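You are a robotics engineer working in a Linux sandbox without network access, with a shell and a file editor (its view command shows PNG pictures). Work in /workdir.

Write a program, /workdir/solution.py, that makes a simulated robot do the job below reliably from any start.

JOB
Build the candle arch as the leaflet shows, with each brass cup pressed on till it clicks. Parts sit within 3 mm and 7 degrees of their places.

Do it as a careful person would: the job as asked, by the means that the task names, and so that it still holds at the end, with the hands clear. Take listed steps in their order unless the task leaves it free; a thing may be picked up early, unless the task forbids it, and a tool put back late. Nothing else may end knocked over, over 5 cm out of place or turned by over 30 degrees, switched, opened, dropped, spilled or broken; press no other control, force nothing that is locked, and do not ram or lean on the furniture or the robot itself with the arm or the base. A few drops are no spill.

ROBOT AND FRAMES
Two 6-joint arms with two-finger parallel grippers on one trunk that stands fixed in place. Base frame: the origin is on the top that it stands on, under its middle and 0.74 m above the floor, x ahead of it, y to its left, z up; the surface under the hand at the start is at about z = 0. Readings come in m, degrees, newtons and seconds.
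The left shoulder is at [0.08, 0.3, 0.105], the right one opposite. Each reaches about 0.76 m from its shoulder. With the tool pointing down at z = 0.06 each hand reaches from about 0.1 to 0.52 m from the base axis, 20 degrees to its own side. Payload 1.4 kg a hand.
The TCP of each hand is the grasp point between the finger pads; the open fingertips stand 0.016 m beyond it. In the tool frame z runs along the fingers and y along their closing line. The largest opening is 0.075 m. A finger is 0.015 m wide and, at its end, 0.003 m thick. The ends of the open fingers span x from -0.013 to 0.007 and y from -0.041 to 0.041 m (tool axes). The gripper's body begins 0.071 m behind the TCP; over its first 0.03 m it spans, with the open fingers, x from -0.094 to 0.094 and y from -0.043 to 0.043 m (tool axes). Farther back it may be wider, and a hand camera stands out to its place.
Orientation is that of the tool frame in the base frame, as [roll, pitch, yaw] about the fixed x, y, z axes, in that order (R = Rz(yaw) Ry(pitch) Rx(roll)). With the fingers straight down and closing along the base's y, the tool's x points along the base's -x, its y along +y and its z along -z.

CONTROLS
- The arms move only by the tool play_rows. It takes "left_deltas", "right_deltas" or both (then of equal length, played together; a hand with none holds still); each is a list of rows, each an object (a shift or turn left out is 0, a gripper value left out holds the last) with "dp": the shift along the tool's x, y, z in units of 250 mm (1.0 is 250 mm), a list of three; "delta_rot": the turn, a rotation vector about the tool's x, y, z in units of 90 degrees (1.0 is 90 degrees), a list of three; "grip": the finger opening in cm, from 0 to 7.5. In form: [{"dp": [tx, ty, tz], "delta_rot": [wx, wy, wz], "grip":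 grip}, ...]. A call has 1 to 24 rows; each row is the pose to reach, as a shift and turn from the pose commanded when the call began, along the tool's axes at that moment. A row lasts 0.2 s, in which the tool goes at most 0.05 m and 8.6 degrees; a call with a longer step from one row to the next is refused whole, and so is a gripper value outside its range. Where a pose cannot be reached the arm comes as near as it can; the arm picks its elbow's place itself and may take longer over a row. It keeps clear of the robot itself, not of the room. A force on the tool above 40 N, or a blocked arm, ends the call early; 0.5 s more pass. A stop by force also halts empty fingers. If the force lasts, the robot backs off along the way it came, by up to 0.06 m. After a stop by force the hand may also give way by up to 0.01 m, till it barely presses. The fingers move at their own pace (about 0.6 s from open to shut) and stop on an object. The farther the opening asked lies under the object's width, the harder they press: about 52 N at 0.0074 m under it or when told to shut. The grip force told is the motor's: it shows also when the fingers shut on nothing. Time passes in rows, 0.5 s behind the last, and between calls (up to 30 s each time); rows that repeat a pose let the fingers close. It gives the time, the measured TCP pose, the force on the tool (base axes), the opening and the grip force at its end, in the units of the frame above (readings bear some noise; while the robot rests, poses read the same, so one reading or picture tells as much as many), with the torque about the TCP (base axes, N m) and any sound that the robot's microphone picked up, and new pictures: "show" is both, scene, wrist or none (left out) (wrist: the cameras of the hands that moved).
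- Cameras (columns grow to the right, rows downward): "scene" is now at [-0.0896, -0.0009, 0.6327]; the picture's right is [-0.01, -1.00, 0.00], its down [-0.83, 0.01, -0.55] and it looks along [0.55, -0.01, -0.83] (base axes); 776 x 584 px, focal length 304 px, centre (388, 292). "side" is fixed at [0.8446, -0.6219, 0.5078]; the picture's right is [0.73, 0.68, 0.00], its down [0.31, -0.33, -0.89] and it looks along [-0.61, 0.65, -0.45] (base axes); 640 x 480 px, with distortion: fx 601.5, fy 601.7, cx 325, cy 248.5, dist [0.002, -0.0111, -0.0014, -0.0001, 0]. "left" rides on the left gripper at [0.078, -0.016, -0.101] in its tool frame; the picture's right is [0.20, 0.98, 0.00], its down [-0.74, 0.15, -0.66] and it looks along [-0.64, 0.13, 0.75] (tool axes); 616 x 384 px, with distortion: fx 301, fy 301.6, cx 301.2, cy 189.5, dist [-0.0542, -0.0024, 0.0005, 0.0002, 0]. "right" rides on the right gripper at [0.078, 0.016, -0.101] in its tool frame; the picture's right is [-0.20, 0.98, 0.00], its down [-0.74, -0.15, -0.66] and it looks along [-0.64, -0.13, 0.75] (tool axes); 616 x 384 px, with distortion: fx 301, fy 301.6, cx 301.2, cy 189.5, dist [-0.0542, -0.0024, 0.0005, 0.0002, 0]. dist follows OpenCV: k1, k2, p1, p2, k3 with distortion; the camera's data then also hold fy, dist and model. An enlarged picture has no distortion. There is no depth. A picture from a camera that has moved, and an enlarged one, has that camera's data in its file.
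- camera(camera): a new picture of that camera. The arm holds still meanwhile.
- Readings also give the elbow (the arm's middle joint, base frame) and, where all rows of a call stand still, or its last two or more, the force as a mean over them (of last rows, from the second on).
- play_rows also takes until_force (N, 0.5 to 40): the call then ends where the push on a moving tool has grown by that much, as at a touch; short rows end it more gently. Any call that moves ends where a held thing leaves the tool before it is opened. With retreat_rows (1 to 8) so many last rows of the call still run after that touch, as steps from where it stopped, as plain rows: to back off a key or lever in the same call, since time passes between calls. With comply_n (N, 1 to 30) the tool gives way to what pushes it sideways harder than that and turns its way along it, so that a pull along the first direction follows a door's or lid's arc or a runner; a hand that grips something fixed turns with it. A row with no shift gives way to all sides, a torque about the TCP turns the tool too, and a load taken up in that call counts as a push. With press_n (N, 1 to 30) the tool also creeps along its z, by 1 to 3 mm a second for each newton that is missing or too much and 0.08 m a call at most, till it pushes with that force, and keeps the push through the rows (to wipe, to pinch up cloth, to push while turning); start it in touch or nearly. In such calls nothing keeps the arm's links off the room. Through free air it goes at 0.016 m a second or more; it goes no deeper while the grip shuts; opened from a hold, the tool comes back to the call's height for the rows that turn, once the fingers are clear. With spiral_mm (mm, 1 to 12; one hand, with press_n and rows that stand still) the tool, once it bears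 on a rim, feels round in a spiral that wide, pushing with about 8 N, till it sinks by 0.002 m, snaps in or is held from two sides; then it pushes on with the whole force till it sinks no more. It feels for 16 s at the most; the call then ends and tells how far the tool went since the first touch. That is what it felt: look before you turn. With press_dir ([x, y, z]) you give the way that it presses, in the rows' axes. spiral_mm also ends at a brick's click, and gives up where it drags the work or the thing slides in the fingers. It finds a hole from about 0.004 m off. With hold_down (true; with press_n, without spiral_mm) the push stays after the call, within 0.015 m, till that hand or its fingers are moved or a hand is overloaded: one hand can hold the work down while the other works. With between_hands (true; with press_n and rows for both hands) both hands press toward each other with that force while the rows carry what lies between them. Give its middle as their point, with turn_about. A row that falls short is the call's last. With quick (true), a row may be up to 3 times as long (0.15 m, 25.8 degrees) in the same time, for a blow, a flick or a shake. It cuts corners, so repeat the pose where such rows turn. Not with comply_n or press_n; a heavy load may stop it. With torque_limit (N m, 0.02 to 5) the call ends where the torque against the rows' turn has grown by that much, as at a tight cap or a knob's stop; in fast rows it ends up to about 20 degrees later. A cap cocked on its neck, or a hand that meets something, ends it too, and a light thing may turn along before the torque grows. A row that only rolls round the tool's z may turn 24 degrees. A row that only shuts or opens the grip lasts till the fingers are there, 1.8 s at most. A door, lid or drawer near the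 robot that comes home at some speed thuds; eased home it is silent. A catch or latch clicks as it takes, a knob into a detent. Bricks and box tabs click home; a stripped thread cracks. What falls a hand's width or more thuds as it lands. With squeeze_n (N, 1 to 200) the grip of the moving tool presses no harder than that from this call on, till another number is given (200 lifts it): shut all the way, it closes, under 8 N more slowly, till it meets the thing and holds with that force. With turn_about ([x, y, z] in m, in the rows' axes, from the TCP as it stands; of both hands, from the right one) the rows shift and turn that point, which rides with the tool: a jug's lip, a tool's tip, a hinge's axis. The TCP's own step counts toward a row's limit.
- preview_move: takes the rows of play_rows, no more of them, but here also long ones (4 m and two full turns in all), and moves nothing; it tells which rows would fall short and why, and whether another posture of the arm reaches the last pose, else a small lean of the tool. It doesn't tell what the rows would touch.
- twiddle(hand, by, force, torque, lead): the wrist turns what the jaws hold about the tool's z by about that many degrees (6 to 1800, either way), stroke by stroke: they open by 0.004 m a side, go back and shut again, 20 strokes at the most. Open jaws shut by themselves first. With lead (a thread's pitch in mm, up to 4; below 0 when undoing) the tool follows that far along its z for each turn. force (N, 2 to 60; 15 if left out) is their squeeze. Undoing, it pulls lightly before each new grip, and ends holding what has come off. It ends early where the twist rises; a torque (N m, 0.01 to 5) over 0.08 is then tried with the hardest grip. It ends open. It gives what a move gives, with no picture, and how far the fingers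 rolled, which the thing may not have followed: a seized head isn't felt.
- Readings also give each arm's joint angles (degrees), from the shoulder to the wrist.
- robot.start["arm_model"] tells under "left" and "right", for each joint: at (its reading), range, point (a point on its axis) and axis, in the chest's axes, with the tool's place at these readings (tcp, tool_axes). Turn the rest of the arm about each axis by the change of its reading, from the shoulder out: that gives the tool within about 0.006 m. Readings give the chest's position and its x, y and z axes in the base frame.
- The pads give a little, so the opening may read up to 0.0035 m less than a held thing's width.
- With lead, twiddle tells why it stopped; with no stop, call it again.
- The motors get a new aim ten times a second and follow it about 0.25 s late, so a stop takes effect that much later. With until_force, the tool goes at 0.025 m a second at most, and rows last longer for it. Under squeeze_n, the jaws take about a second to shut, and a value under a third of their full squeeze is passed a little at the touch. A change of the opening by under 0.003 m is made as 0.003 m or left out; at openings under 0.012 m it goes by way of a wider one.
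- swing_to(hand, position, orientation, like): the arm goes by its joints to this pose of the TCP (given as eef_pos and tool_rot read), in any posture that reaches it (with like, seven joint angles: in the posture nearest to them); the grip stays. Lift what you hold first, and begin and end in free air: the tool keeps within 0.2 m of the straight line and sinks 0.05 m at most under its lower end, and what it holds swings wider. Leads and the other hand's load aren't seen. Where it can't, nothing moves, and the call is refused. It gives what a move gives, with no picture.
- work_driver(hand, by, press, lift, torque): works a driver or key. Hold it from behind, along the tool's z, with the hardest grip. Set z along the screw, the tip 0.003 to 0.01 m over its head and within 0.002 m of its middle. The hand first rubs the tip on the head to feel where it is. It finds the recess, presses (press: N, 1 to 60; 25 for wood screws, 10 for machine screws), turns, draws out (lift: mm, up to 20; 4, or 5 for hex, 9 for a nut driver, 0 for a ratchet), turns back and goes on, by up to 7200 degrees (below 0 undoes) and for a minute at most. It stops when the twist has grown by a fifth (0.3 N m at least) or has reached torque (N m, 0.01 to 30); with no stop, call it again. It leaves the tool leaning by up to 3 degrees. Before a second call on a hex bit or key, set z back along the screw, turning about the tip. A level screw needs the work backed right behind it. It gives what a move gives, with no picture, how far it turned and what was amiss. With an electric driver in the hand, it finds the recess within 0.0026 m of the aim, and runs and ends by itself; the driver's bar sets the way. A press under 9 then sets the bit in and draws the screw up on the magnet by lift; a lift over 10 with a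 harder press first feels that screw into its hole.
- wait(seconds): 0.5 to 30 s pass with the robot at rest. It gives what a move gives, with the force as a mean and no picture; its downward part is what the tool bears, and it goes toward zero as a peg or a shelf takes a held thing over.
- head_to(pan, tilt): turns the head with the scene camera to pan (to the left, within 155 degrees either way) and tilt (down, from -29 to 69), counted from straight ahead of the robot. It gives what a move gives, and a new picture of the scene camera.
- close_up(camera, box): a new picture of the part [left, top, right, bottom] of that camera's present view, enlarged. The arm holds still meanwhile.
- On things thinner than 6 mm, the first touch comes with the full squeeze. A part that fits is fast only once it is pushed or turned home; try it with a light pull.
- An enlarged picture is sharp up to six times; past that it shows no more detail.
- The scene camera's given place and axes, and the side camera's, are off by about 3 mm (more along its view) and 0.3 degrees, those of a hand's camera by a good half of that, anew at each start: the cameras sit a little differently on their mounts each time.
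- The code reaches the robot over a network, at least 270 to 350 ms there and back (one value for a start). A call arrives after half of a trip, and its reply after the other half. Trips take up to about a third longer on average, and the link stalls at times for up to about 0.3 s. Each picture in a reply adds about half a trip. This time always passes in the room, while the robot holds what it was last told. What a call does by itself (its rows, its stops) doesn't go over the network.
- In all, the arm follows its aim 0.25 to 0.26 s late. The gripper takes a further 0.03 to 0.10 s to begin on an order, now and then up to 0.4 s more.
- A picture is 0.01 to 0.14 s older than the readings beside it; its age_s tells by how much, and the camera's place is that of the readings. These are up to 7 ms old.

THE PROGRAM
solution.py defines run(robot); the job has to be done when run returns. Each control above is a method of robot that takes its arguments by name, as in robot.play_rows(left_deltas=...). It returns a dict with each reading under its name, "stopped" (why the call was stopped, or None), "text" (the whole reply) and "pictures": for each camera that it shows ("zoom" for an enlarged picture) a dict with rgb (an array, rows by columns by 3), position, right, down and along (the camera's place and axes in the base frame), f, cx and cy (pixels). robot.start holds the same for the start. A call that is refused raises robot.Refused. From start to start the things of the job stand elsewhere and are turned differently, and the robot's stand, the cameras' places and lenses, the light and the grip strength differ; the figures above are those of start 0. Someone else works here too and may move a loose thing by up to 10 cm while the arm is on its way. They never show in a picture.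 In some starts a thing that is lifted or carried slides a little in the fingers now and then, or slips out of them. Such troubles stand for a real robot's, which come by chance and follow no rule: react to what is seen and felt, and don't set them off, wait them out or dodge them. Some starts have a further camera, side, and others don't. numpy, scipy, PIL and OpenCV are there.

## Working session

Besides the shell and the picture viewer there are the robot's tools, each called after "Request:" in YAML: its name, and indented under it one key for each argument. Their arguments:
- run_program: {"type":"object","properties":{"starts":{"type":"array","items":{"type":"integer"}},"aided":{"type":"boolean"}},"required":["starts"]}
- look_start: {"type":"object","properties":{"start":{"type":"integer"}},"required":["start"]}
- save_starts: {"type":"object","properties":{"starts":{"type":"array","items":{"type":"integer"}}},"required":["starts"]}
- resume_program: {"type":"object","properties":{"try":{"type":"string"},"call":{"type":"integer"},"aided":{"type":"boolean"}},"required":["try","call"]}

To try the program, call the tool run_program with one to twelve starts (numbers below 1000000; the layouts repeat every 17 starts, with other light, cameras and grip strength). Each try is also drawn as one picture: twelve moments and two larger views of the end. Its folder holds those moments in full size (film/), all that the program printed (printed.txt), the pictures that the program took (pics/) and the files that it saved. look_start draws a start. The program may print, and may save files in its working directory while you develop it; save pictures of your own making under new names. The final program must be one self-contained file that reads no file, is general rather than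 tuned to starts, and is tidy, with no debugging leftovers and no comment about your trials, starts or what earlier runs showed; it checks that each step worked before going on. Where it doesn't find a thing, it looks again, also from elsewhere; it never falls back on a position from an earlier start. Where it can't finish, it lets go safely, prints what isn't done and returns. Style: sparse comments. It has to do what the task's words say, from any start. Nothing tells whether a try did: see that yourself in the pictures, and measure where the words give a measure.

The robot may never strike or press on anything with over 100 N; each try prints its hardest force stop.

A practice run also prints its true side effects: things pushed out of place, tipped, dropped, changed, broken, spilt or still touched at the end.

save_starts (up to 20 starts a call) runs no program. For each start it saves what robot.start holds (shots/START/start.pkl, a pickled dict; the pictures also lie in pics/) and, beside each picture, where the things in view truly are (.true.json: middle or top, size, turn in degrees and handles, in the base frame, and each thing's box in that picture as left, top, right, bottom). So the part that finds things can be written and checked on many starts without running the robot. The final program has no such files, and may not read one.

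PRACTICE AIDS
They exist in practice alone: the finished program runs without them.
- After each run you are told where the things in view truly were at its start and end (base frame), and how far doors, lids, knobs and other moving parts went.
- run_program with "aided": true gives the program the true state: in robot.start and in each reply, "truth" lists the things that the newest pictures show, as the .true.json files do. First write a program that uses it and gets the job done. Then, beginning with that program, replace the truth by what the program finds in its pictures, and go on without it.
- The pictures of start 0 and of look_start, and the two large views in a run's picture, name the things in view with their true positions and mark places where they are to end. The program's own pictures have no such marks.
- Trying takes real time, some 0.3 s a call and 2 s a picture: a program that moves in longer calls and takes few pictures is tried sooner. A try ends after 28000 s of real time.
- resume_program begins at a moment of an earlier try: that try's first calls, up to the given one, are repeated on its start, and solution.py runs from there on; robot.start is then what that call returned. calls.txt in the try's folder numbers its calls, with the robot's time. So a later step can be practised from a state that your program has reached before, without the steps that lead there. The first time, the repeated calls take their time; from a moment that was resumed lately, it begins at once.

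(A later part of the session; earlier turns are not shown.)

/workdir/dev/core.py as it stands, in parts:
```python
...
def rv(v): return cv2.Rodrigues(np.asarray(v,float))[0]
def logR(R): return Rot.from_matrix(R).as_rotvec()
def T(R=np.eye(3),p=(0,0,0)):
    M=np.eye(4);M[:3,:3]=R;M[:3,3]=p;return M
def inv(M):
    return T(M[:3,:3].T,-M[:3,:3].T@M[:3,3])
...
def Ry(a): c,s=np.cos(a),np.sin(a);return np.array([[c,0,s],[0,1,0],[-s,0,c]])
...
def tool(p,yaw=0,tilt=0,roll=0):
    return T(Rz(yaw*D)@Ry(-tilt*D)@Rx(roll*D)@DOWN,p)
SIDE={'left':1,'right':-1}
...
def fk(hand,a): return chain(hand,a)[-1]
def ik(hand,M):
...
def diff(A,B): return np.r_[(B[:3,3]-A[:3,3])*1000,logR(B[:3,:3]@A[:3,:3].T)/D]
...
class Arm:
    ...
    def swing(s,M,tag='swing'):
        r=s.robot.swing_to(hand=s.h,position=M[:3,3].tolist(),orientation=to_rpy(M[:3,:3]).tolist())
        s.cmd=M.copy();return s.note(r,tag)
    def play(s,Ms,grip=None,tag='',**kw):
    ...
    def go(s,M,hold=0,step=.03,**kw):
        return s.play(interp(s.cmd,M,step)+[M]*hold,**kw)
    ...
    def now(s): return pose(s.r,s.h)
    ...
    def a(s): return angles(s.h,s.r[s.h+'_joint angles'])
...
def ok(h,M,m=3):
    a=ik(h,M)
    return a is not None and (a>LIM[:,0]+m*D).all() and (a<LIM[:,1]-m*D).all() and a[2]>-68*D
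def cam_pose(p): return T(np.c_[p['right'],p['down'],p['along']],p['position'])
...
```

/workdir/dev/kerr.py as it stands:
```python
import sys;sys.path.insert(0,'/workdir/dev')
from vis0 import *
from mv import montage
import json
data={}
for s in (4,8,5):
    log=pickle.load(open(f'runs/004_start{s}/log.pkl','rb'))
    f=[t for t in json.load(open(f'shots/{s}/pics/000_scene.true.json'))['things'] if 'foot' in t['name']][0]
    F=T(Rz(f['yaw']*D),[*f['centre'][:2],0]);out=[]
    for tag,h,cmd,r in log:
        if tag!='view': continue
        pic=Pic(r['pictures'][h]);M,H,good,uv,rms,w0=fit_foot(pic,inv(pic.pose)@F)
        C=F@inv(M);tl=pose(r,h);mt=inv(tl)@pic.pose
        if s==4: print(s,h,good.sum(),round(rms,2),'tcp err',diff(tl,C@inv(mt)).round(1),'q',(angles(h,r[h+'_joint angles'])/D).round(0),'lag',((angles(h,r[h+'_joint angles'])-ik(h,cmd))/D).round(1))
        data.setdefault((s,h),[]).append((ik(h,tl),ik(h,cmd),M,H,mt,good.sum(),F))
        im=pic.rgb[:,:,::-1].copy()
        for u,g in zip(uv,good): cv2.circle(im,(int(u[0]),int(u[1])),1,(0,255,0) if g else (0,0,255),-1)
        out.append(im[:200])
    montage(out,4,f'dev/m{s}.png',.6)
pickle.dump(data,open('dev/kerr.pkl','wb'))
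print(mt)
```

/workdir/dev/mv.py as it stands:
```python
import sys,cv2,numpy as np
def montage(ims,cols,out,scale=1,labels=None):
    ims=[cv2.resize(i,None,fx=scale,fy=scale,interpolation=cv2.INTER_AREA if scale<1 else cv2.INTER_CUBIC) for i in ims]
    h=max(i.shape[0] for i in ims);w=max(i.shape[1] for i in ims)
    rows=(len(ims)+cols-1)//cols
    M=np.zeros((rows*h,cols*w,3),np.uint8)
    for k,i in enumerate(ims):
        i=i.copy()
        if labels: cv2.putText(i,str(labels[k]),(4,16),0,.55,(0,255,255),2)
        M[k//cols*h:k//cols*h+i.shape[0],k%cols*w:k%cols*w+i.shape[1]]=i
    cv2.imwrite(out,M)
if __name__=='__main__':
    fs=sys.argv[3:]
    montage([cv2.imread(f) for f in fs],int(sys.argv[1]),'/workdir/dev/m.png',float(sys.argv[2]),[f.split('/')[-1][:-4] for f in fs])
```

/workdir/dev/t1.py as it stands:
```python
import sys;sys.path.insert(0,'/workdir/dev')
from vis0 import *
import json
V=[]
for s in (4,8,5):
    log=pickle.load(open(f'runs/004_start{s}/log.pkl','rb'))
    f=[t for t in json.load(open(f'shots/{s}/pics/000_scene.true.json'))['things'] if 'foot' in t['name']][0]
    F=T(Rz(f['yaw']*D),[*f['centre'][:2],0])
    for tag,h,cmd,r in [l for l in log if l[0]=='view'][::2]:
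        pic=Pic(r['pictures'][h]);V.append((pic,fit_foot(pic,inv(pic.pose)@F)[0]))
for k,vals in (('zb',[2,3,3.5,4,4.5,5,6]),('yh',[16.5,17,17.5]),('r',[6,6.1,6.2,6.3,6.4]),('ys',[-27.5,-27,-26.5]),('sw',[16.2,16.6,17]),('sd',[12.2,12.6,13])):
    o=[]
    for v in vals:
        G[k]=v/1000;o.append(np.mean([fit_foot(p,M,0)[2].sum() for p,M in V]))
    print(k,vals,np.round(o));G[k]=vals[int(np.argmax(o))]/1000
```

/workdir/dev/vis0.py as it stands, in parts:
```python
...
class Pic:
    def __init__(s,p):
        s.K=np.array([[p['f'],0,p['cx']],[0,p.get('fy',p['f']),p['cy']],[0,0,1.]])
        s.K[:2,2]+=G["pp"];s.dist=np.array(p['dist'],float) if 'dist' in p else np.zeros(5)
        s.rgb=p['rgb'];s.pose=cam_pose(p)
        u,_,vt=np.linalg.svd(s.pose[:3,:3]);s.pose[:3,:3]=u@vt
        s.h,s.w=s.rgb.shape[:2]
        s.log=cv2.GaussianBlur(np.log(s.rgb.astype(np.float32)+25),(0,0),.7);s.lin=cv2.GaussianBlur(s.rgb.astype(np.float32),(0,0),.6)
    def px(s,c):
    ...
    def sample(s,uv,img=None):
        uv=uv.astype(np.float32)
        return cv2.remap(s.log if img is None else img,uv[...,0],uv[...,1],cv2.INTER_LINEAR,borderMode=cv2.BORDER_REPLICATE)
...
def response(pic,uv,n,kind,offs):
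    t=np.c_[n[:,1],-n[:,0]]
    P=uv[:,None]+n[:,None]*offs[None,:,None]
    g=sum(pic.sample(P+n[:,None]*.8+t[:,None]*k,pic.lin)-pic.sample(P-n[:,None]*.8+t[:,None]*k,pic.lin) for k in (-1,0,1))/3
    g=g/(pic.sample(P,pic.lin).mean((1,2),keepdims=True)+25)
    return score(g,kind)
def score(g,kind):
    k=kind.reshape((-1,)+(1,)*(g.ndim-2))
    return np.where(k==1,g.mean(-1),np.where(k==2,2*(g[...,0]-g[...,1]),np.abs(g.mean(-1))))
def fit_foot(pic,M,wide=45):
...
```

```bash
cd /workdir; python3 - <<'EOF'
s=open('dev/vis0.py').read()
s=s.replace("s.lin=cv2.GaussianBlur(s.rgb.astype(np.float32),(0,0),.6)","s.lin=cv2.GaussianBlur((s.rgb.astype(np.float32)/255)**2.2,(0,0),.6)")
s=s.replace("g=g/(pic.sample(P,pic.lin).mean((1,2),keepdims=True)+25)","g=g/(pic.sample(P,pic.lin).mean((1,2),keepdims=True)+.005)/2.2")
s=s.replace("zb=.004","zb=.003")
s=s.replace("np.where(k==2,2*(g[...,0]-g[...,1])","np.where(k==2,1.5*(g[...,0]-g[...,1])")
open('dev/vis0.py','w').write(s)
EOF
python3 dev/t1.py; python3 dev/kerr.py >/dev/null; python3 dev/kfit.py
```

```text
zb [2, 3, 3.5, 4, 4.5, 5, 6] [210. 218. 208. 195. 188. 183. 176.]
yh [16.5, 17, 17.5] [208. 218. 191.]
r [6, 6.1, 6.2, 6.3, 6.4] [210. 216. 218. 214. 205.]
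ys [-27.5, -27, -26.5] [198. 218. 210.]
sw [16.2, 16.6, 17] [213. 218. 216.]
sd [12.2, 12.6, 13] [210. 218. 215.]
4 left off 16 rms [0.97 0.98 0.4  0.13 0.15 0.15]
4 left off+sag 16 rms [1.05 0.96 0.44 0.13 0.16 0.15]
4 left all 16 rms [1.14 0.99 0.4  0.14 0.16 0.13]
    off [ 1.28  0.81 -1.48  2.12 -0.98  2.4 ] sag [-0.04  0.21 -0.39 -0.12 -0.  ] lash [-0.    0.02  0.07  0.08  0.01  0.08] cam [ 0.01 -0.06 -0.03 -0.15  0.45 -1.32]
4 left gain 16 rms [1.03 1.   0.37 0.14 0.18 0.12]
4 right off 15 rms [0.87 1.07 0.48 0.22 0.21 0.15]
4 right off+sag 15 rms [0.84 1.05 0.49 0.22 0.21 0.17]
4 right all 15 rms [0.85 1.09 0.51 0.21 0.19 0.18]
    off [-1.23  0.2  -0.93  1.66  1.06  2.13] sag [-0.    0.17  0.03  1.19  0.  ] lash [ 0.04 -0.   -0.02  0.01  0.03  0.06] cam [ 0.07  0.08  0.07  0.15 -0.09 -3.18]
4 right gain 15 rms [0.88 1.08 0.57 0.21 0.18 0.18]
8 left off 16 rms [3.44 4.79 3.37 1.11 0.76 0.82]
8 left off+sag 16 rms [3.36 4.83 3.34 1.15 0.73 0.81]
8 left all 16 rms [3.43 4.82 3.24 1.13 0.7  0.8 ]
    off [-0.01  0.15 -2.74  1.17  0.95  4.28] sag [ 0.02  0.45  0.03  0.95 -0.  ] lash [ 0.06  0.04  0.02 -0.02 -0.07  0.02] cam [-0.14  0.18  0.16  0.12  2.59  3.59]
8 left gain 16 rms [3.52 4.8  3.22 1.12 0.69 0.79]
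8 right off 16 rms [0.74 1.16 0.44 0.17 0.17 0.16]
8 right off+sag 16 rms [0.74 1.31 0.42 0.22 0.16 0.15]
8 right all 16 rms [0.73 1.33 0.35 0.21 0.15 0.15]
    off [-1.01  1.22 -1.83  1.83  0.93 -2.32] sag [-0.03  0.21 -0.05  0.29  0.  ] lash [ 0.06 -0.02  0.02  0.01  0.01  0.06] cam [-0.25 -0.18 -0.26  0.79 -0.39 -1.39]
8 right gain 16 rms [0.79 1.32 0.34 0.21 0.16 0.14]
5 left off 12 rms [0.7  0.7  0.48 0.2  0.23 0.2 ]
5 left off+sag 12 rms [0.71 0.68 0.5  0.2  0.19 0.21]
5 left all 12 rms [0.97 0.89 0.48 0.2  0.19 0.19]
    off [ 0.81  0.77  1.42  3.87 -2.05  8.45] sag [-0.03 -0.28  0.58  1.03 -0.  ] lash [-0.04  0.07  0.03  0.06 -0.    0.18] cam [-0.06  0.28  0.27 -0.04 -1.02  3.89]
5 left gain 12 rms [0.84 0.66 0.53 0.17 0.16 0.18]
5 right off 16 rms [0.89 0.66 0.64 0.14 0.19 0.13]
5 right off+sag 16 rms [0.94 0.61 0.64 0.13 0.21 0.13]
5 right all 16 rms [0.91 0.62 0.59 0.13 0.16 0.11]
    off [-0.86  0.5   0.42  1.68 -1.12  5.85] sag [-0.01 -0.07  0.15 -0.08  0.  ] lash [0.   0.03 0.03 0.09 0.07 0.09] cam [ 0.07 -0.03 -0.04  1.05 -1.82  1.64]
5 right gain 16 rms [0.99 0.62 0.52 0.13 0.17 0.09]
```

```bash
cd /workdir
cat > dev/kfit2.py <<'EOF'
import sys;sys.path.insert(0,'/workdir/dev')
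from core import *
from scipy.optimize import least_squares
data=pickle.load(open('dev/kerr.pkl','rb'));out={}
for (s,h),V in data.items():
    V=[v for v in V if v[5]>140]
    def err(x,v):
        F=T(p=np.r_[x[12:15]]/1000)@v[6]@T(rv(x[15:18]*D))
        d=v[2]@inv(inv(fk(h,v[0]+x[:6]*D)@v[4]@T(rv(x[6:9]*D),x[9:12]/1000))@F)
        return np.r_[d[:3,3],logR(d[:3,:3])]
    sg=np.array([4]*6+[.2]*3+[2]*3+[.4,.4,.1,.01,.01,.3])
    def res(x):
        return np.r_[np.concatenate([np.linalg.solve(np.linalg.cholesky(np.linalg.inv(v[3])*4+np.diag([.0006**2]*3+[(.12*D)**2]*3)),err(x,v)) for v in V]),x/sg]
    x=least_squares(res,np.zeros(18),loss='soft_l1').x;out[s,h]=x;print(s,h,x.round(2))
pickle.dump(out,open('dev/cal.pkl','wb'))
EOF
python3 dev/kfit2.py
cat >> dev/core.py <<'EOF'
class CalArm(Arm):
    off=np.zeros(6)
    def c(s,M): return fk(s.h,ik(s.h,M)-s.off)
    @property
    def true(s): return fk(s.h,ik(s.h,s.now)+s.off)
    def to(s,M,**kw): return s.go(s.c(M),**kw)
    def sw(s,M): return s.swing(s.c(M))
    def park(s):
        s.swing(fk(s.h,np.array([ik(s.h,s.cmd)[0]/D,0,-5,65,0,0])*D))
        s.swing(fk(s.h,np.array([SIDE[s.h]*75,-10,-5,65,0,0])*D))
    def grip(s,g,**kw): return s.play([s.cmd],grip=g,**kw)
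def zoom(robot,log,cam,p,point,k,tag):
    c=inv(cam_pose(p))@np.r_[point,1];u=c[:2]/c[2]*p['f']+[p['cx'],p['cy']];H,W=p['rgb'].shape[:2]
    w,h=W/k/2,H/k/2;u=np.clip(u,[w,h],[W-w,H-h])
    r=robot.close_up(camera=cam,box=[int(u[0]-w),int(u[1]-h),int(u[0]+w),int(u[1]+h)]);log.append((tag,cam,None,r));return r
EOF
cat > solution.py <<'EOF'
import sys,os,time
sys.path.insert(0,'/workdir/dev')
from core import *
def run(robot):
    log=[];cal=pickle.load(open('/workdir/dev/cal.pkl','rb'))
    A={h:CalArm(robot,h,log) for h in SIDE};L,R=A['left'],A['right']
    for h in SIDE: A[h].off=cal[4,h][:6]*D;A[h].park()
    side=robot.start['pictures']['side'];sc=robot.start['pictures']['scene']
    print({k:v for k,v in side.items() if k!='rgb'})
    try:
        r=robot.camera(camera='side');log.append(('side',None,None,r))
        zoom(robot,log,'scene',sc,[.34,.34,.02],5,'trayL');zoom(robot,log,'scene',sc,[.34,-.28,.02],5,'trayR')
        def show(a,tag,dz):
            p=np.array([.2,.06*SIDE[a.h],.25])
            a.to(T(p=[0,0,.1])@a.true)
            eye=np.array(sc['position']);d=p-eye;d/=np.linalg.norm(d)
            return p,d
        def profile(a,tag,p0,yaw,tilt,z,gap):
            G=tool([p0[0],p0[1],z],yaw,tilt)
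            a.sw(T(p=[0,0,.11])@tool([p0[0],p0[1],z],yaw,tilt));a.grip(gap)
            a.to(T(p=[0,0,.04])@G,show='wrist',tag=tag+'_hover')
            a.to(G,step=.015,hold=1,show='wrist',tag=tag+'_at')
            print(tag,diff(G,a.true).round(1))
            r=a.grip(0,show='wrist',tag=tag+'_grip');print(tag,r[a.h+'_finger_gap'],r[a.h+'_grip_force'],r[a.h+'_wrist_force'])
            r=a.to(T(p=[0,0,.1])@G,step=.015,show='wrist',tag=tag+'_lift');print(tag,r[a.h+'_finger_gap'],r[a.h+'_wrist_force'])
            back=a.cmd.copy()
            zoom(robot,log,a.h,r['pictures'][a.h],(a.now@[0,0,.02,1])[:3],2.5,tag+'_inhand')
            return G,back
        def present(a,tag,tilt,G,back,gap,yawadd=0):
            # column axis square to the scene camera's view
            s=SIDE[a.h];p=np.array([.2,.0,.27]);d=p-np.array(sc['position']);d/=np.linalg.norm(d)
            el=np.arcsin(-d[2])/D
            best=None
            for yw in (-90*s,):
                for spin in np.arange(-180,180,10):
                    M=T(rv(d*spin*D)@Ry(el*D)@tool([0,0,0],yw+yawadd,tilt)[:3,:3],p)
                    if ok(a.h,M,10):
                        c=np.abs(ik(a.h,M)[3:]).max()
                        if best is None or c<best[0]: best=(c,M)
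            M=best[1];a.sw(M);r=a.go(a.cmd,tag=tag+'_pose')
            zoom(robot,log,'scene',sc,(a.true@[0,0,.015,1])[:3],6,tag+'_prof')
            a.swing(back);a.to(T(p=[0,0,.03])@G);a.to(G,step=.008,hold=1);print(tag,'back',diff(G,a.true).round(1),a.r[a.h+'_wrist_force'])
            a.grip(gap);a.to(T(p=[0,0,.11])@G)
        G,b=profile(L,'heart',[.268,.284],-93,5,.052,3.5);present(L,'heart',5,G,b,3.5)
        G,b=profile(L,'star',[.273,.364],-93,5,.058,3.5);present(L,'star',5,G,b,3.5)
        G,b=profile(L,'short',[.375,.214],-20,15,.04,4.5);present(L,'short',15,G,b,4.5)
        G,b=profile(L,'medium',[.409,.271],-10,15,.07,4.5);present(L,'medium',15,G,b,4.5)
        L.park()
        G,b=profile(R,'cup',[.256,-.17],30,10,.037,4.5);present(R,'cup',10,G,b,4.5)
        G,b=profile(R,'candle',[.41,-.189],0,15,.075,3.5);present(R,'candle',15,G,b,3.5)
        R.park()
    finally:
        pickle.dump(log,open('log.pkl','wb'))
EOF
```

```text
4 left [ 1.22  0.66 -0.31  1.9  -0.9   2.35 -0.02 -0.07 -0.04 -0.15  0.26 -1.08 -0.41  0.47 -0.01  0.   -0.    0.19]
4 right [-1.14  0.17  0.33  1.3   0.92  2.21  0.29  0.04  0.04  0.06  1.28 -4.26 -0.13 -0.03  0.   -0.   -0.   -0.72]
8 left [ 0.06  0.5  -0.15  0.92  1.06  4.47  0.08  0.1   0.08  0.36  3.25  3.52 -0.43  0.49  0.    0.    0.   -0.02]
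8 right [-0.86  1.19 -0.81  1.81  0.73 -2.3  -0.17 -0.08 -0.11  0.59 -0.29 -1.31 -0.36 -0.65 -0.01 -0.   -0.   -0.17]
5 left [  0.83   0.53   0.24   3.65  -1.89   8.11   0.1    0.24   0.21  -0.07   0.76   3.23 -12.85   0.39  -0.    -0.    -0.     0.7 ]
5 right [-0.85  0.41  0.16  1.54 -1.16  5.79  0.11 -0.02 -0.04  1.2  -0.98  1.67 -0.61 -0.56 -0.   -0.    0.   -0.33]
```

Request:
run_program:
  starts: [4]
  aided: true

```text
start 4: the program crashed; ended at 41 s after 30 calls; force stops 0; side effects: arch trim1 is still touched; picture: runs/005_start4/film.png
truly, at the start (base frame, m): candle arch foot middle [0.287, -0.001, 0.014], turned -172.0 degrees; short column middle [0.352, 0.317, 0.035], turned -106.0 degrees; medium column middle [0.409, 0.271, 0.047], turned 114.0 degrees; tall column middle [0.341, 0.36, 0.06], turned -93.0 degrees; medium column middle [0.337, 0.401, 0.047], turned 145.0 degrees; short column middle [0.375, 0.214, 0.027], turned -31.0 degrees; wooden heart middle [0.278, 0.444, 0.034], turned -93.0 degrees; wooden star middle [0.273, 0.364, 0.039], turned -93.0 degrees; wooden heart middle [0.268, 0.284, 0.034], turned -93.0 degrees; arch candle middle [0.41, -0.189, 0.052], turned -90.0 degrees; arch candle middle [0.41, -0.237, 0.052], turned -90.0 degrees; arch candle middle [0.41, -0.285, 0.052], turned -90.0 degrees; arch candle middle [0.41, -0.333, 0.052], turned -90.0 degrees; arch candle middle [0.41, -0.381, 0.052], turned -90.0 degrees; brass candle cup middle [0.256, -0.17, 0.022], turned 76.0 degrees; brass candle cup middle [0.243, -0.289, 0.022], turned 38.0 degrees
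truly, at the end (base frame, m): candle arch foot middle [0.287, -0.001, 0.014], turned -172.0 degrees; short column middle [0.36, 0.317, 0.035], turned -105.0 degrees; medium column middle [0.415, 0.272, 0.047], turned 114.0 degrees; tall column middle [0.347, 0.36, 0.06], turned -93.0 degrees; medium column middle [0.343, 0.401, 0.047], turned 146.0 degrees; short column middle [0.375, 0.214, 0.027], turned -31.0 degrees; wooden heart middle [0.282, 0.443, 0.034], turned -93.0 degrees; wooden star middle [0.279, 0.363, 0.138], turned -93.0 degrees; wooden heart middle [0.276, 0.283, 0.034], turned -93.0 degrees; arch candle middle [0.41, -0.189, 0.052], turned -90.0 degrees; arch candle middle [0.41, -0.237, 0.052], turned -90.0 degrees; arch candle middle [0.41, -0.285, 0.052], turned -90.0 degrees; arch candle middle [0.41, -0.333, 0.052], turned -90.0 degrees; arch candle middle [0.41, -0.381, 0.052], turned -90.0 degrees; brass candle cup middle [0.256, -0.17, 0.022], turned 76.0 degrees; brass candle cup middle [0.243, -0.289, 0.022], turned 38.0 degrees
{'position': array([-0.3591,  1.0446,  0.6061]), 'right': array([-0.8238, -0.5669,  0.    ]), 'down': array([-0.2169,  0.3151, -0.9239]), 'along': array([ 0.5238, -0.7611, -0.3825]), 'f': 660.8, 'cx': 325.0, 'cy': 248.5, 'fy': 661.0, 'dist': array([ 0.002 , -0.0111, -0.0014, -0.0001,  0.    ]), 'model': 'radial', 'age_s': 0.086}
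heart [-1.2  0.5  0.4 -0.  -0.1  0.1]
heart 0.0105 54.2 [-0.5, 0.1, 0.2]
heart 0.0105 [-1.6, 0.8, -0.2]
heart back [-1.1 -0.4  1.  -0.   0.4  0.2] [-0.8, 0.1, 0.6]
star [-0.7  1.   1.5  0.1  0.1  0.1]
star 0.0105 53.9 [0.5, 0.1, 0.4]
star 0.0105 [-1.0, -0.6, -1.3]
Traceback (most recent call last):
  File "solution.py", line 45, in run
    G,b=profile(L,'star',[.273,.364],-93,5,.058,3.5);present(L,'star',5,G,b,3.5)
                                                     ~~~~~~~^^^^^^^^^^^^^^^^^^^^
  File "solution.py", line 40, in present
    M=best[1];a.sw(M);r=a.go(a.cmd,tag=tag+'_pose')
              ~~~~^^^
  File "/workdir/dev/core.py", line 88, in sw
    def sw(s,M): return s.swing(s.c(M))
                        ~~~~~~~^^^^^^^^
  File "/workdir/dev/core.py", line 57, in swing
    r=s.robot.swing_to(hand=s.h,position=M[:3,3].tolist(),orientation=to_rpy(M[:3,:3]).tolist())
Refused: it found no way there; nothing moved
```

```bash
cd /workdir; ls runs/005_start4/pics/*.png | tr '\n' ' '; python3 dev/mv.py 3 0.8 $(ls runs/005_start4/pics/*_left.png | sed -n 2,9p) $(ls runs/005_start4/pics/*_zoom.png | sed -n 3,4p)
```

```text
runs/005_start4/pics/000_left.png runs/005_start4/pics/000_right.png runs/005_start4/pics/000_scene.png runs/005_start4/pics/000_side.png runs/005_start4/pics/006_side.png runs/005_start4/pics/007_zoom.png runs/005_start4/pics/008_zoom.png runs/005_start4/pics/012_left.png runs/005_start4/pics/013_left.png runs/005_start4/pics/014_left.png runs/005_start4/pics/015_left.png runs/005_start4/pics/017_zoom.png runs/005_start4/pics/020_zoom.png runs/005_start4/pics/030_left.png runs/005_start4/pics/031_left.png runs/005_start4/pics/033_left.png runs/005_start4/pics/034_left.png runs/005_start4/pics/035_zoom.png 
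```

View /workdir/dev/m.png

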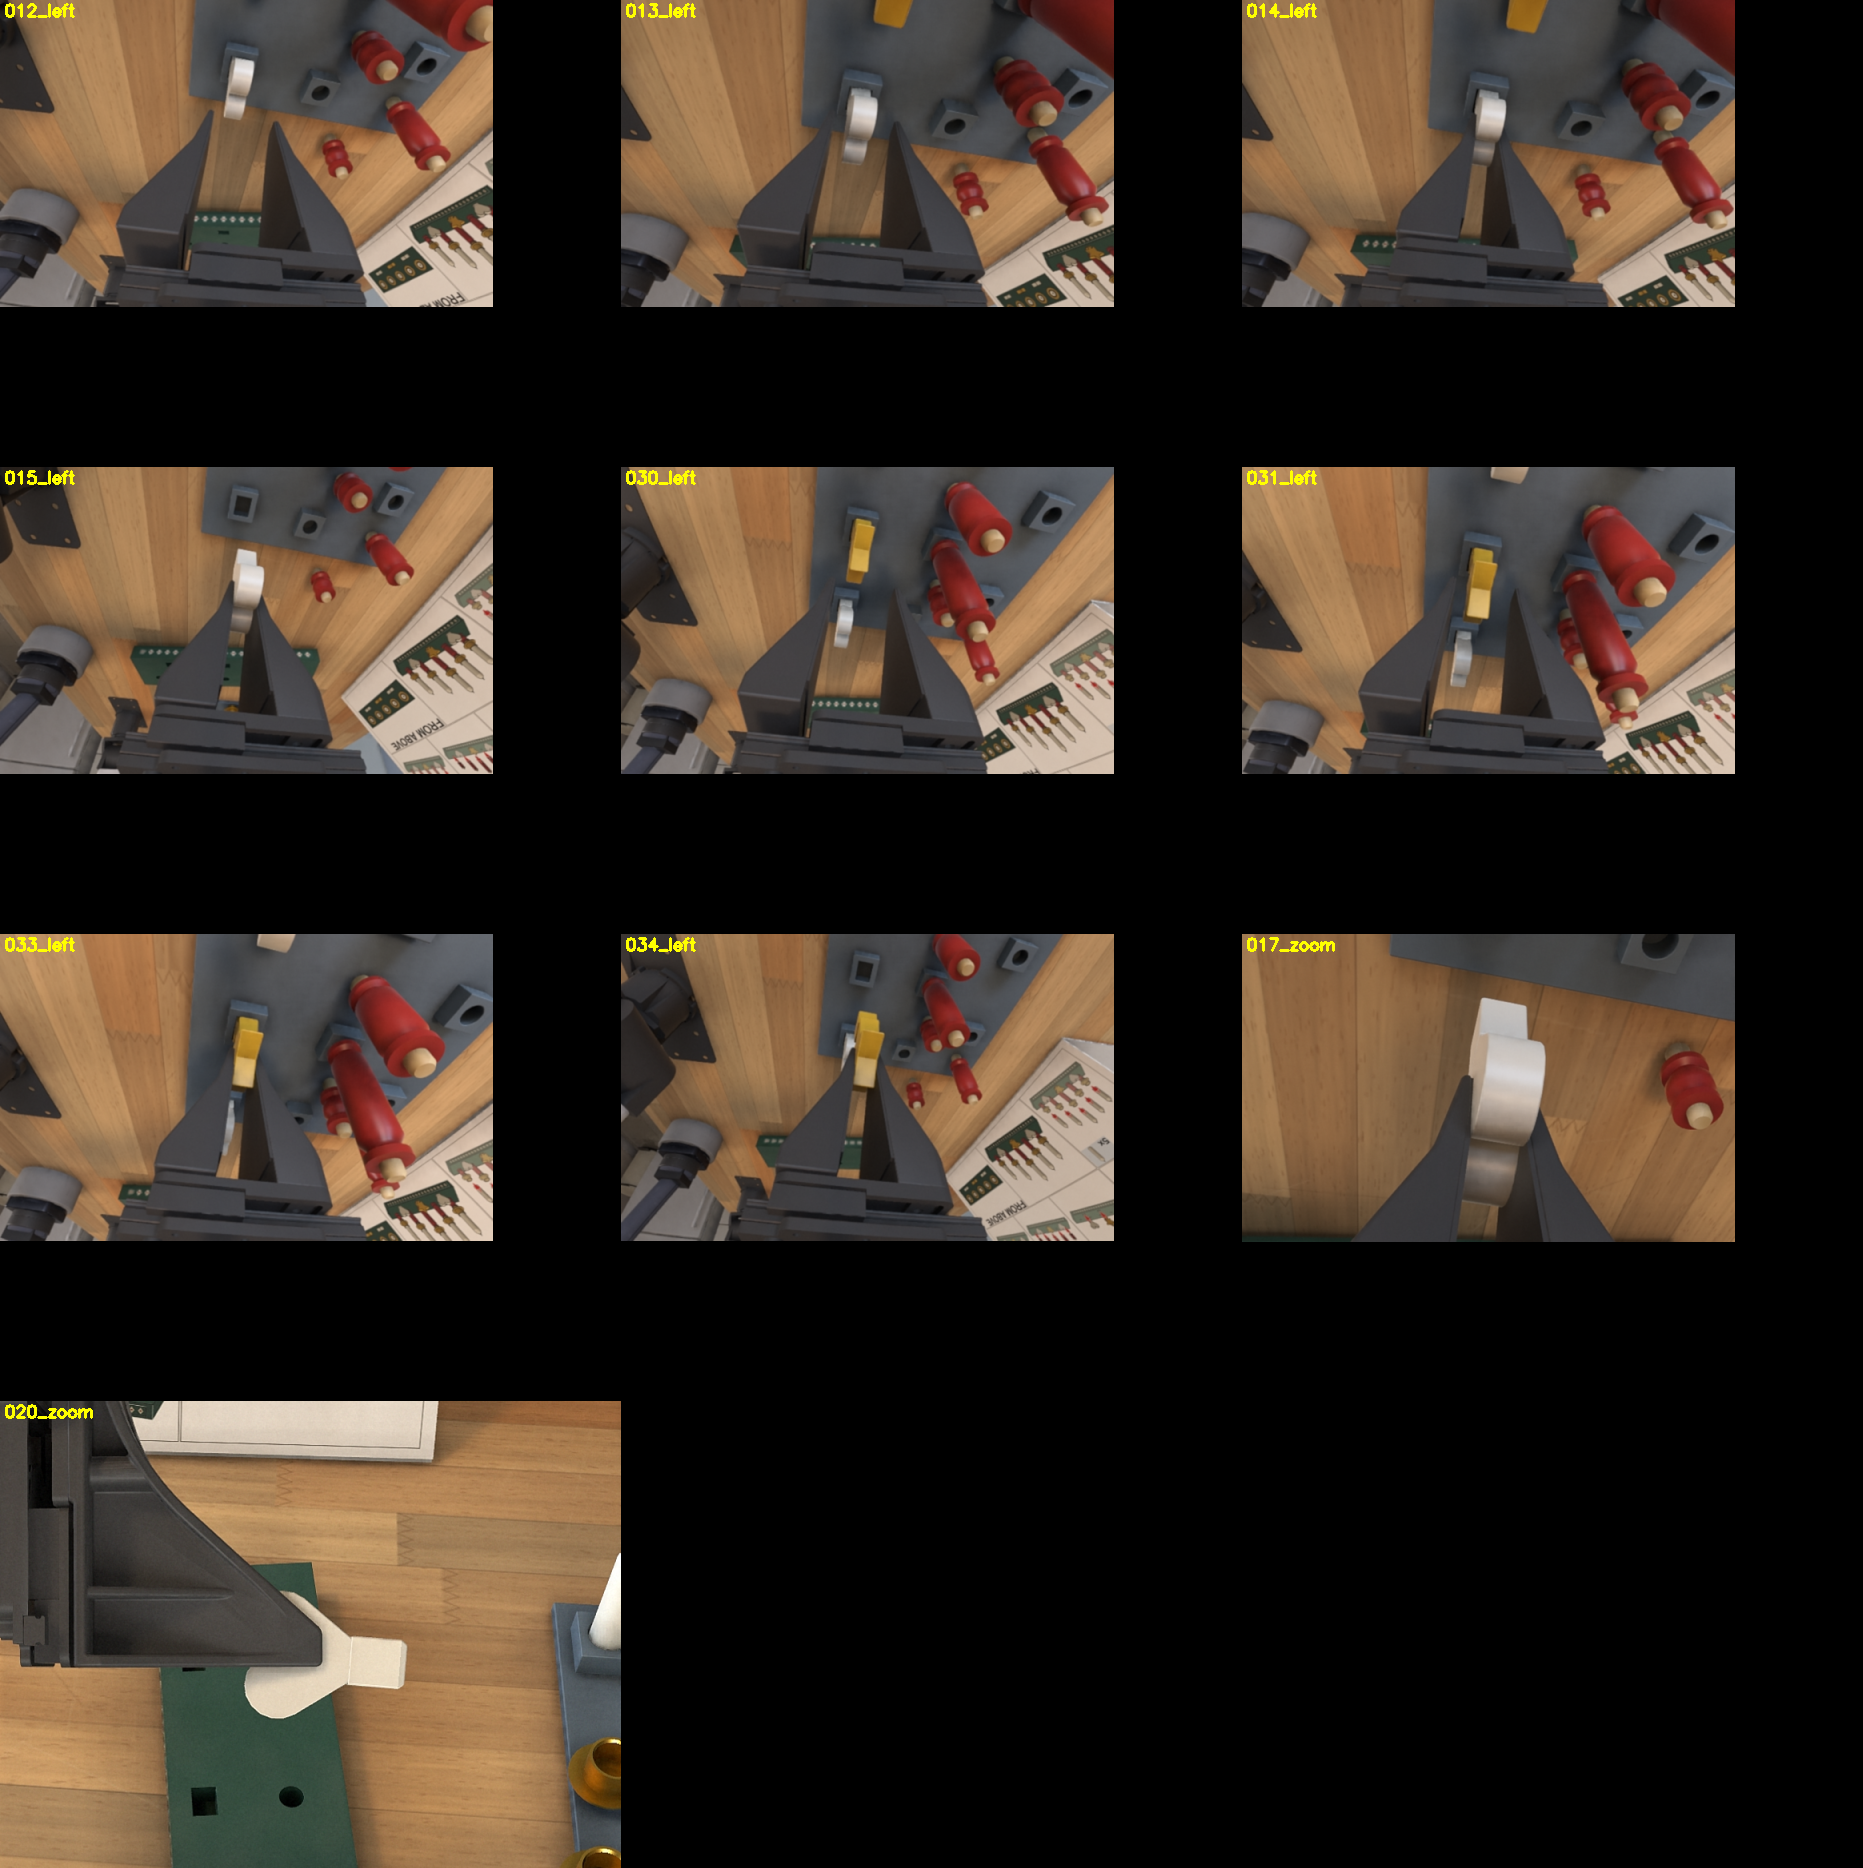

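```bash
cd /workdir; cat >> dev/core.py <<'EOF'
def jpath(h,A,B,step=.04,ang=7.5):
    a,b=ik(h,A),ik(h,B)
    for n in range(1,200):
        P=[A]+[fk(h,a+(b-a)*k/n) for k in range(1,n+1)]
        d=np.array([diff(p,q) for p,q in zip(P,P[1:])])
        if np.linalg.norm(d[:,:3],axis=1).max()<step*1000 and np.linalg.norm(d[:,3:],axis=1).max()<ang: return P[1:]
EOF
python3 - <<'EOF'
s=open('/workdir/solution.py').read()
s=s.replace("M=best[1];a.sw(M);r=a.go(a.cmd,tag=tag+'_pose')","M=best[1];a.to(T(p=[0,0,.0])@a.true);mid=fk(a.h,np.array([ik(a.h,back)[0]/D,0,-15,60,0,ik(a.h,back)[5]/D])*D);a.play(jpath(a.h,a.cmd,mid)+jpath(a.h,mid,a.c(M)));r=a.go(a.cmd,tag=tag+'_pose')")
s=s.replace("a.swing(back);a.to(T","a.play(jpath(a.h,a.cmd,mid)+jpath(a.h,mid,back));a.to(T")
s=s.replace("p=np.array([.2,.0,.27])","p=np.array([.22,.0,.25])")
s=s.replace("""        G,b=profile(L,'heart',[.268,.284],-93,5,.052,3.5);present(L,'heart',5,G,b,3.5)
        G,b=profile(L,'star',[.273,.364],-93,5,.058,3.5);present(L,'star',5,G,b,3.5)
""","")
s=s.replace("        L.park()\n","""        G,b=profile(L,'star',[.270,.364],-93,5,.066,3.5);present(L,'star',5,G,b,3.5)
        for gap in (7.5,2):
            L.grip(gap)
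            for nm,M in (('A',tool([.25,.08,.2],-90,60)),('B',tool([.25,.08,.2],0,35))):
                L.play(jpath('left',L.cmd,L.c(M)));L.go(L.cmd,tag='gripper'+nm,show='wrist')
                zoom(robot,log,'scene',sc,(L.true@[0,0,-.07,1])[:3],2.5,'gz'+nm)
                zoom(robot,log,'side',side,(L.true@[0,0,-.07,1])[:3],2.5,'gs'+nm)
        L.park()
""")
s=s.replace("[.375,.214],-20,15,.04,4.5","[.375,.214],-20,15,.052,4.5").replace("[.409,.271],-10,15,.07,4.5","[.409,.271],-10,15,.083,4.5").replace("0,15,.075,3.5","0,15,.082,3.5")
s=s.replace("a.sw(T(p=[0,0,.11])@tool([p0[0],p0[1],z],yaw,tilt));","a.play(jpath(a.h,a.cmd,a.c(tool([p0[0],p0[1],.15],yaw,tilt))));")
s=s.replace("T(p=[0,0,.1])@G","T(p=[0,0,.15-z])@G").replace("a.to(T(p=[0,0,.11])@G)","a.to(T(p=[0,0,.15-G[2,3]])@G)")
open('/workdir/solution.py','w').write(s)
EOF
```

```text
(no output)
```

Request:
run_program:
  starts: [4]

```text
start 4: the program ran to its end; ended at 193 s after 111 calls; force stops 0; side effects: none; picture: runs/006_start4/film.png
truly, at the start (base frame, m): candle arch foot middle [0.287, -0.001, 0.014], turned -172.0 degrees; short column middle [0.352, 0.317, 0.035], turned -106.0 degrees; medium column middle [0.409, 0.271, 0.047], turned 114.0 degrees; tall column middle [0.341, 0.36, 0.06], turned -93.0 degrees; medium column middle [0.337, 0.401, 0.047], turned 145.0 degrees; short column middle [0.375, 0.214, 0.027], turned -31.0 degrees; wooden heart middle [0.278, 0.444, 0.034], turned -93.0 degrees; wooden star middle [0.273, 0.364, 0.039], turned -93.0 degrees; wooden heart middle [0.268, 0.284, 0.034], turned -93.0 degrees; arch candle middle [0.41, -0.189, 0.052], turned -90.0 degrees; arch candle middle [0.41, -0.237, 0.052], turned -90.0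 degrees; arch candle middle [0.41, -0.285, 0.052], turned -90.0 degrees; arch candle middle [0.41, -0.333, 0.052], turned -90.0 degrees; arch candle middle [0.41, -0.381, 0.052], turned -90.0 degrees; brass candle cup middle [0.256, -0.17, 0.022], turned 76.0 degrees; brass candle cup middle [0.243, -0.289, 0.022], turned 38.0 degrees
truly, at the end (base frame, m): candle arch foot middle [0.287, -0.001, 0.014], turned -172.0 degrees; short column middle [0.354, 0.317, 0.035], turned -106.0 degrees; medium column middle [0.409, 0.268, 0.047], turned 114.0 degrees; tall column middle [0.342, 0.36, 0.06], turned -93.0 degrees; medium column middle [0.338, 0.401, 0.047], turned 145.0 degrees; short column middle [0.373, 0.21, 0.027], turned -33.0 degrees; wooden heart middle [0.279, 0.444, 0.034], turned -93.0 degrees; wooden star middle [0.302, 0.341, 0.014], turned 179.0 degrees; wooden heart middle [0.27, 0.284, 0.034], turned -93.0 degrees; arch candle middle [0.409, -0.187, 0.052], turned -90.0 degrees; arch candle middle [0.41, -0.236, 0.052], turned -90.0 degrees; arch candle middle [0.41, -0.284, 0.052], turned -90.0 degrees; arch candle middle [0.41, -0.332, 0.052], turned -90.0 degrees; arch candle middle [0.41, -0.38, 0.052], turned -90.0 degrees; brass candle cup middle [0.256, -0.169, 0.022], turned 76.0 degrees; brass candle cup middle [0.243, -0.288, 0.022], turned 39.0 degrees
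{'position': array([-0.3591,  1.0446,  0.6061]), 'right': array([-0.8238, -0.5669,  0.    ]), 'down': array([-0.2169,  0.3151, -0.9239]), 'along': array([ 0.5238, -0.7611, -0.3825]), 'f': 660.8, 'cx': 325.0, 'cy': 248.5, 'fy': 661.0, 'dist': array([ 0.002 , -0.0111, -0.0014, -0.0001,  0.    ]), 'model': 'radial', 'age_s': 0.086}
short [-0.7  0.3  1.6 -0.1  0.1  0.3]
short 0.0199 54.2 [-1.1, 0.5, -0.4]
short 0.0195 [-1.8, 0.9, -0.3]
short back [-0.2 -0.4  1.6 -0.2 -0.   0.1] [0.0, -0.2, 1.2]
medium [ 0.2  0.6  1.3 -0.  -0.1  0. ]
medium 0.0203 54.2 [-1.1, 0.9, 0.3]
medium 0.0203 [-1.5, 0.3, -1.2]
medium back [-1.  -0.1  0.9 -0.1 -0.1  0.1] [-0.1, 0.7, 2.5]
star [-1.5  0.6  0.6  0.2 -0.   0.1]
star 0.0105 53.6 [-0.6, 0.5, 0.4]
star 0.0105 [1.3, 0.2, -1.2]
star back [-3.5  0.5  6.6  0.2  0.6 -0. ] [-1.6, -2.4, 27.2]
cup [-0.6 -0.4  0.3  0.  -0.1 -0.2]
cup 0.0242 53.9 [-0.7, 0.3, 0.0]
cup 0.0242 [-0.8, -1.1, -1.2]
cup back [-1.3  0.9  0.8  0.4  0.1 -0.1] [0.4, 0.3, 0.2]
candle [-0.7  0.1  1.   0.3  0.2  0.2]
candle 0.0187 53.7 [-1.7, -0.6, -0.5]
candle 0.0187 [0.6, 0.9, 1.0]
candle back [-4.  -0.3 10.7  0.3 -0.1  0.1] [-2.7, -1.4, 25.2]
```

```bash
cd /workdir; cat > dev/t1.py <<'EOF'
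import sys;sys.path.insert(0,'/workdir/dev')
from core import *
from mv import montage
log=pickle.load(open('runs/006_start4/log.pkl','rb'))
g=lambda suf:[(l[0],l[3]['pictures']['zoom']['rgb'][:,:,::-1]) for l in log if suf(l[0])]
a=g(lambda t:t.endswith('_prof'));montage([i[1][100:480,150:680] for i in a],3,'dev/m.png',1,[i[0] for i in a])
a=g(lambda t:t[:2] in('gz','gs'));montage([i[1] for i in a],4,'dev/m1.png',.55,[i[0] for i in a])
a=g(lambda t:t.endswith('_inhand'));montage([i[1] for i in a],3,'dev/m2.png',.8,[i[0] for i in a])
EOF
python3 dev/t1.py
```

```text
(no output)
```

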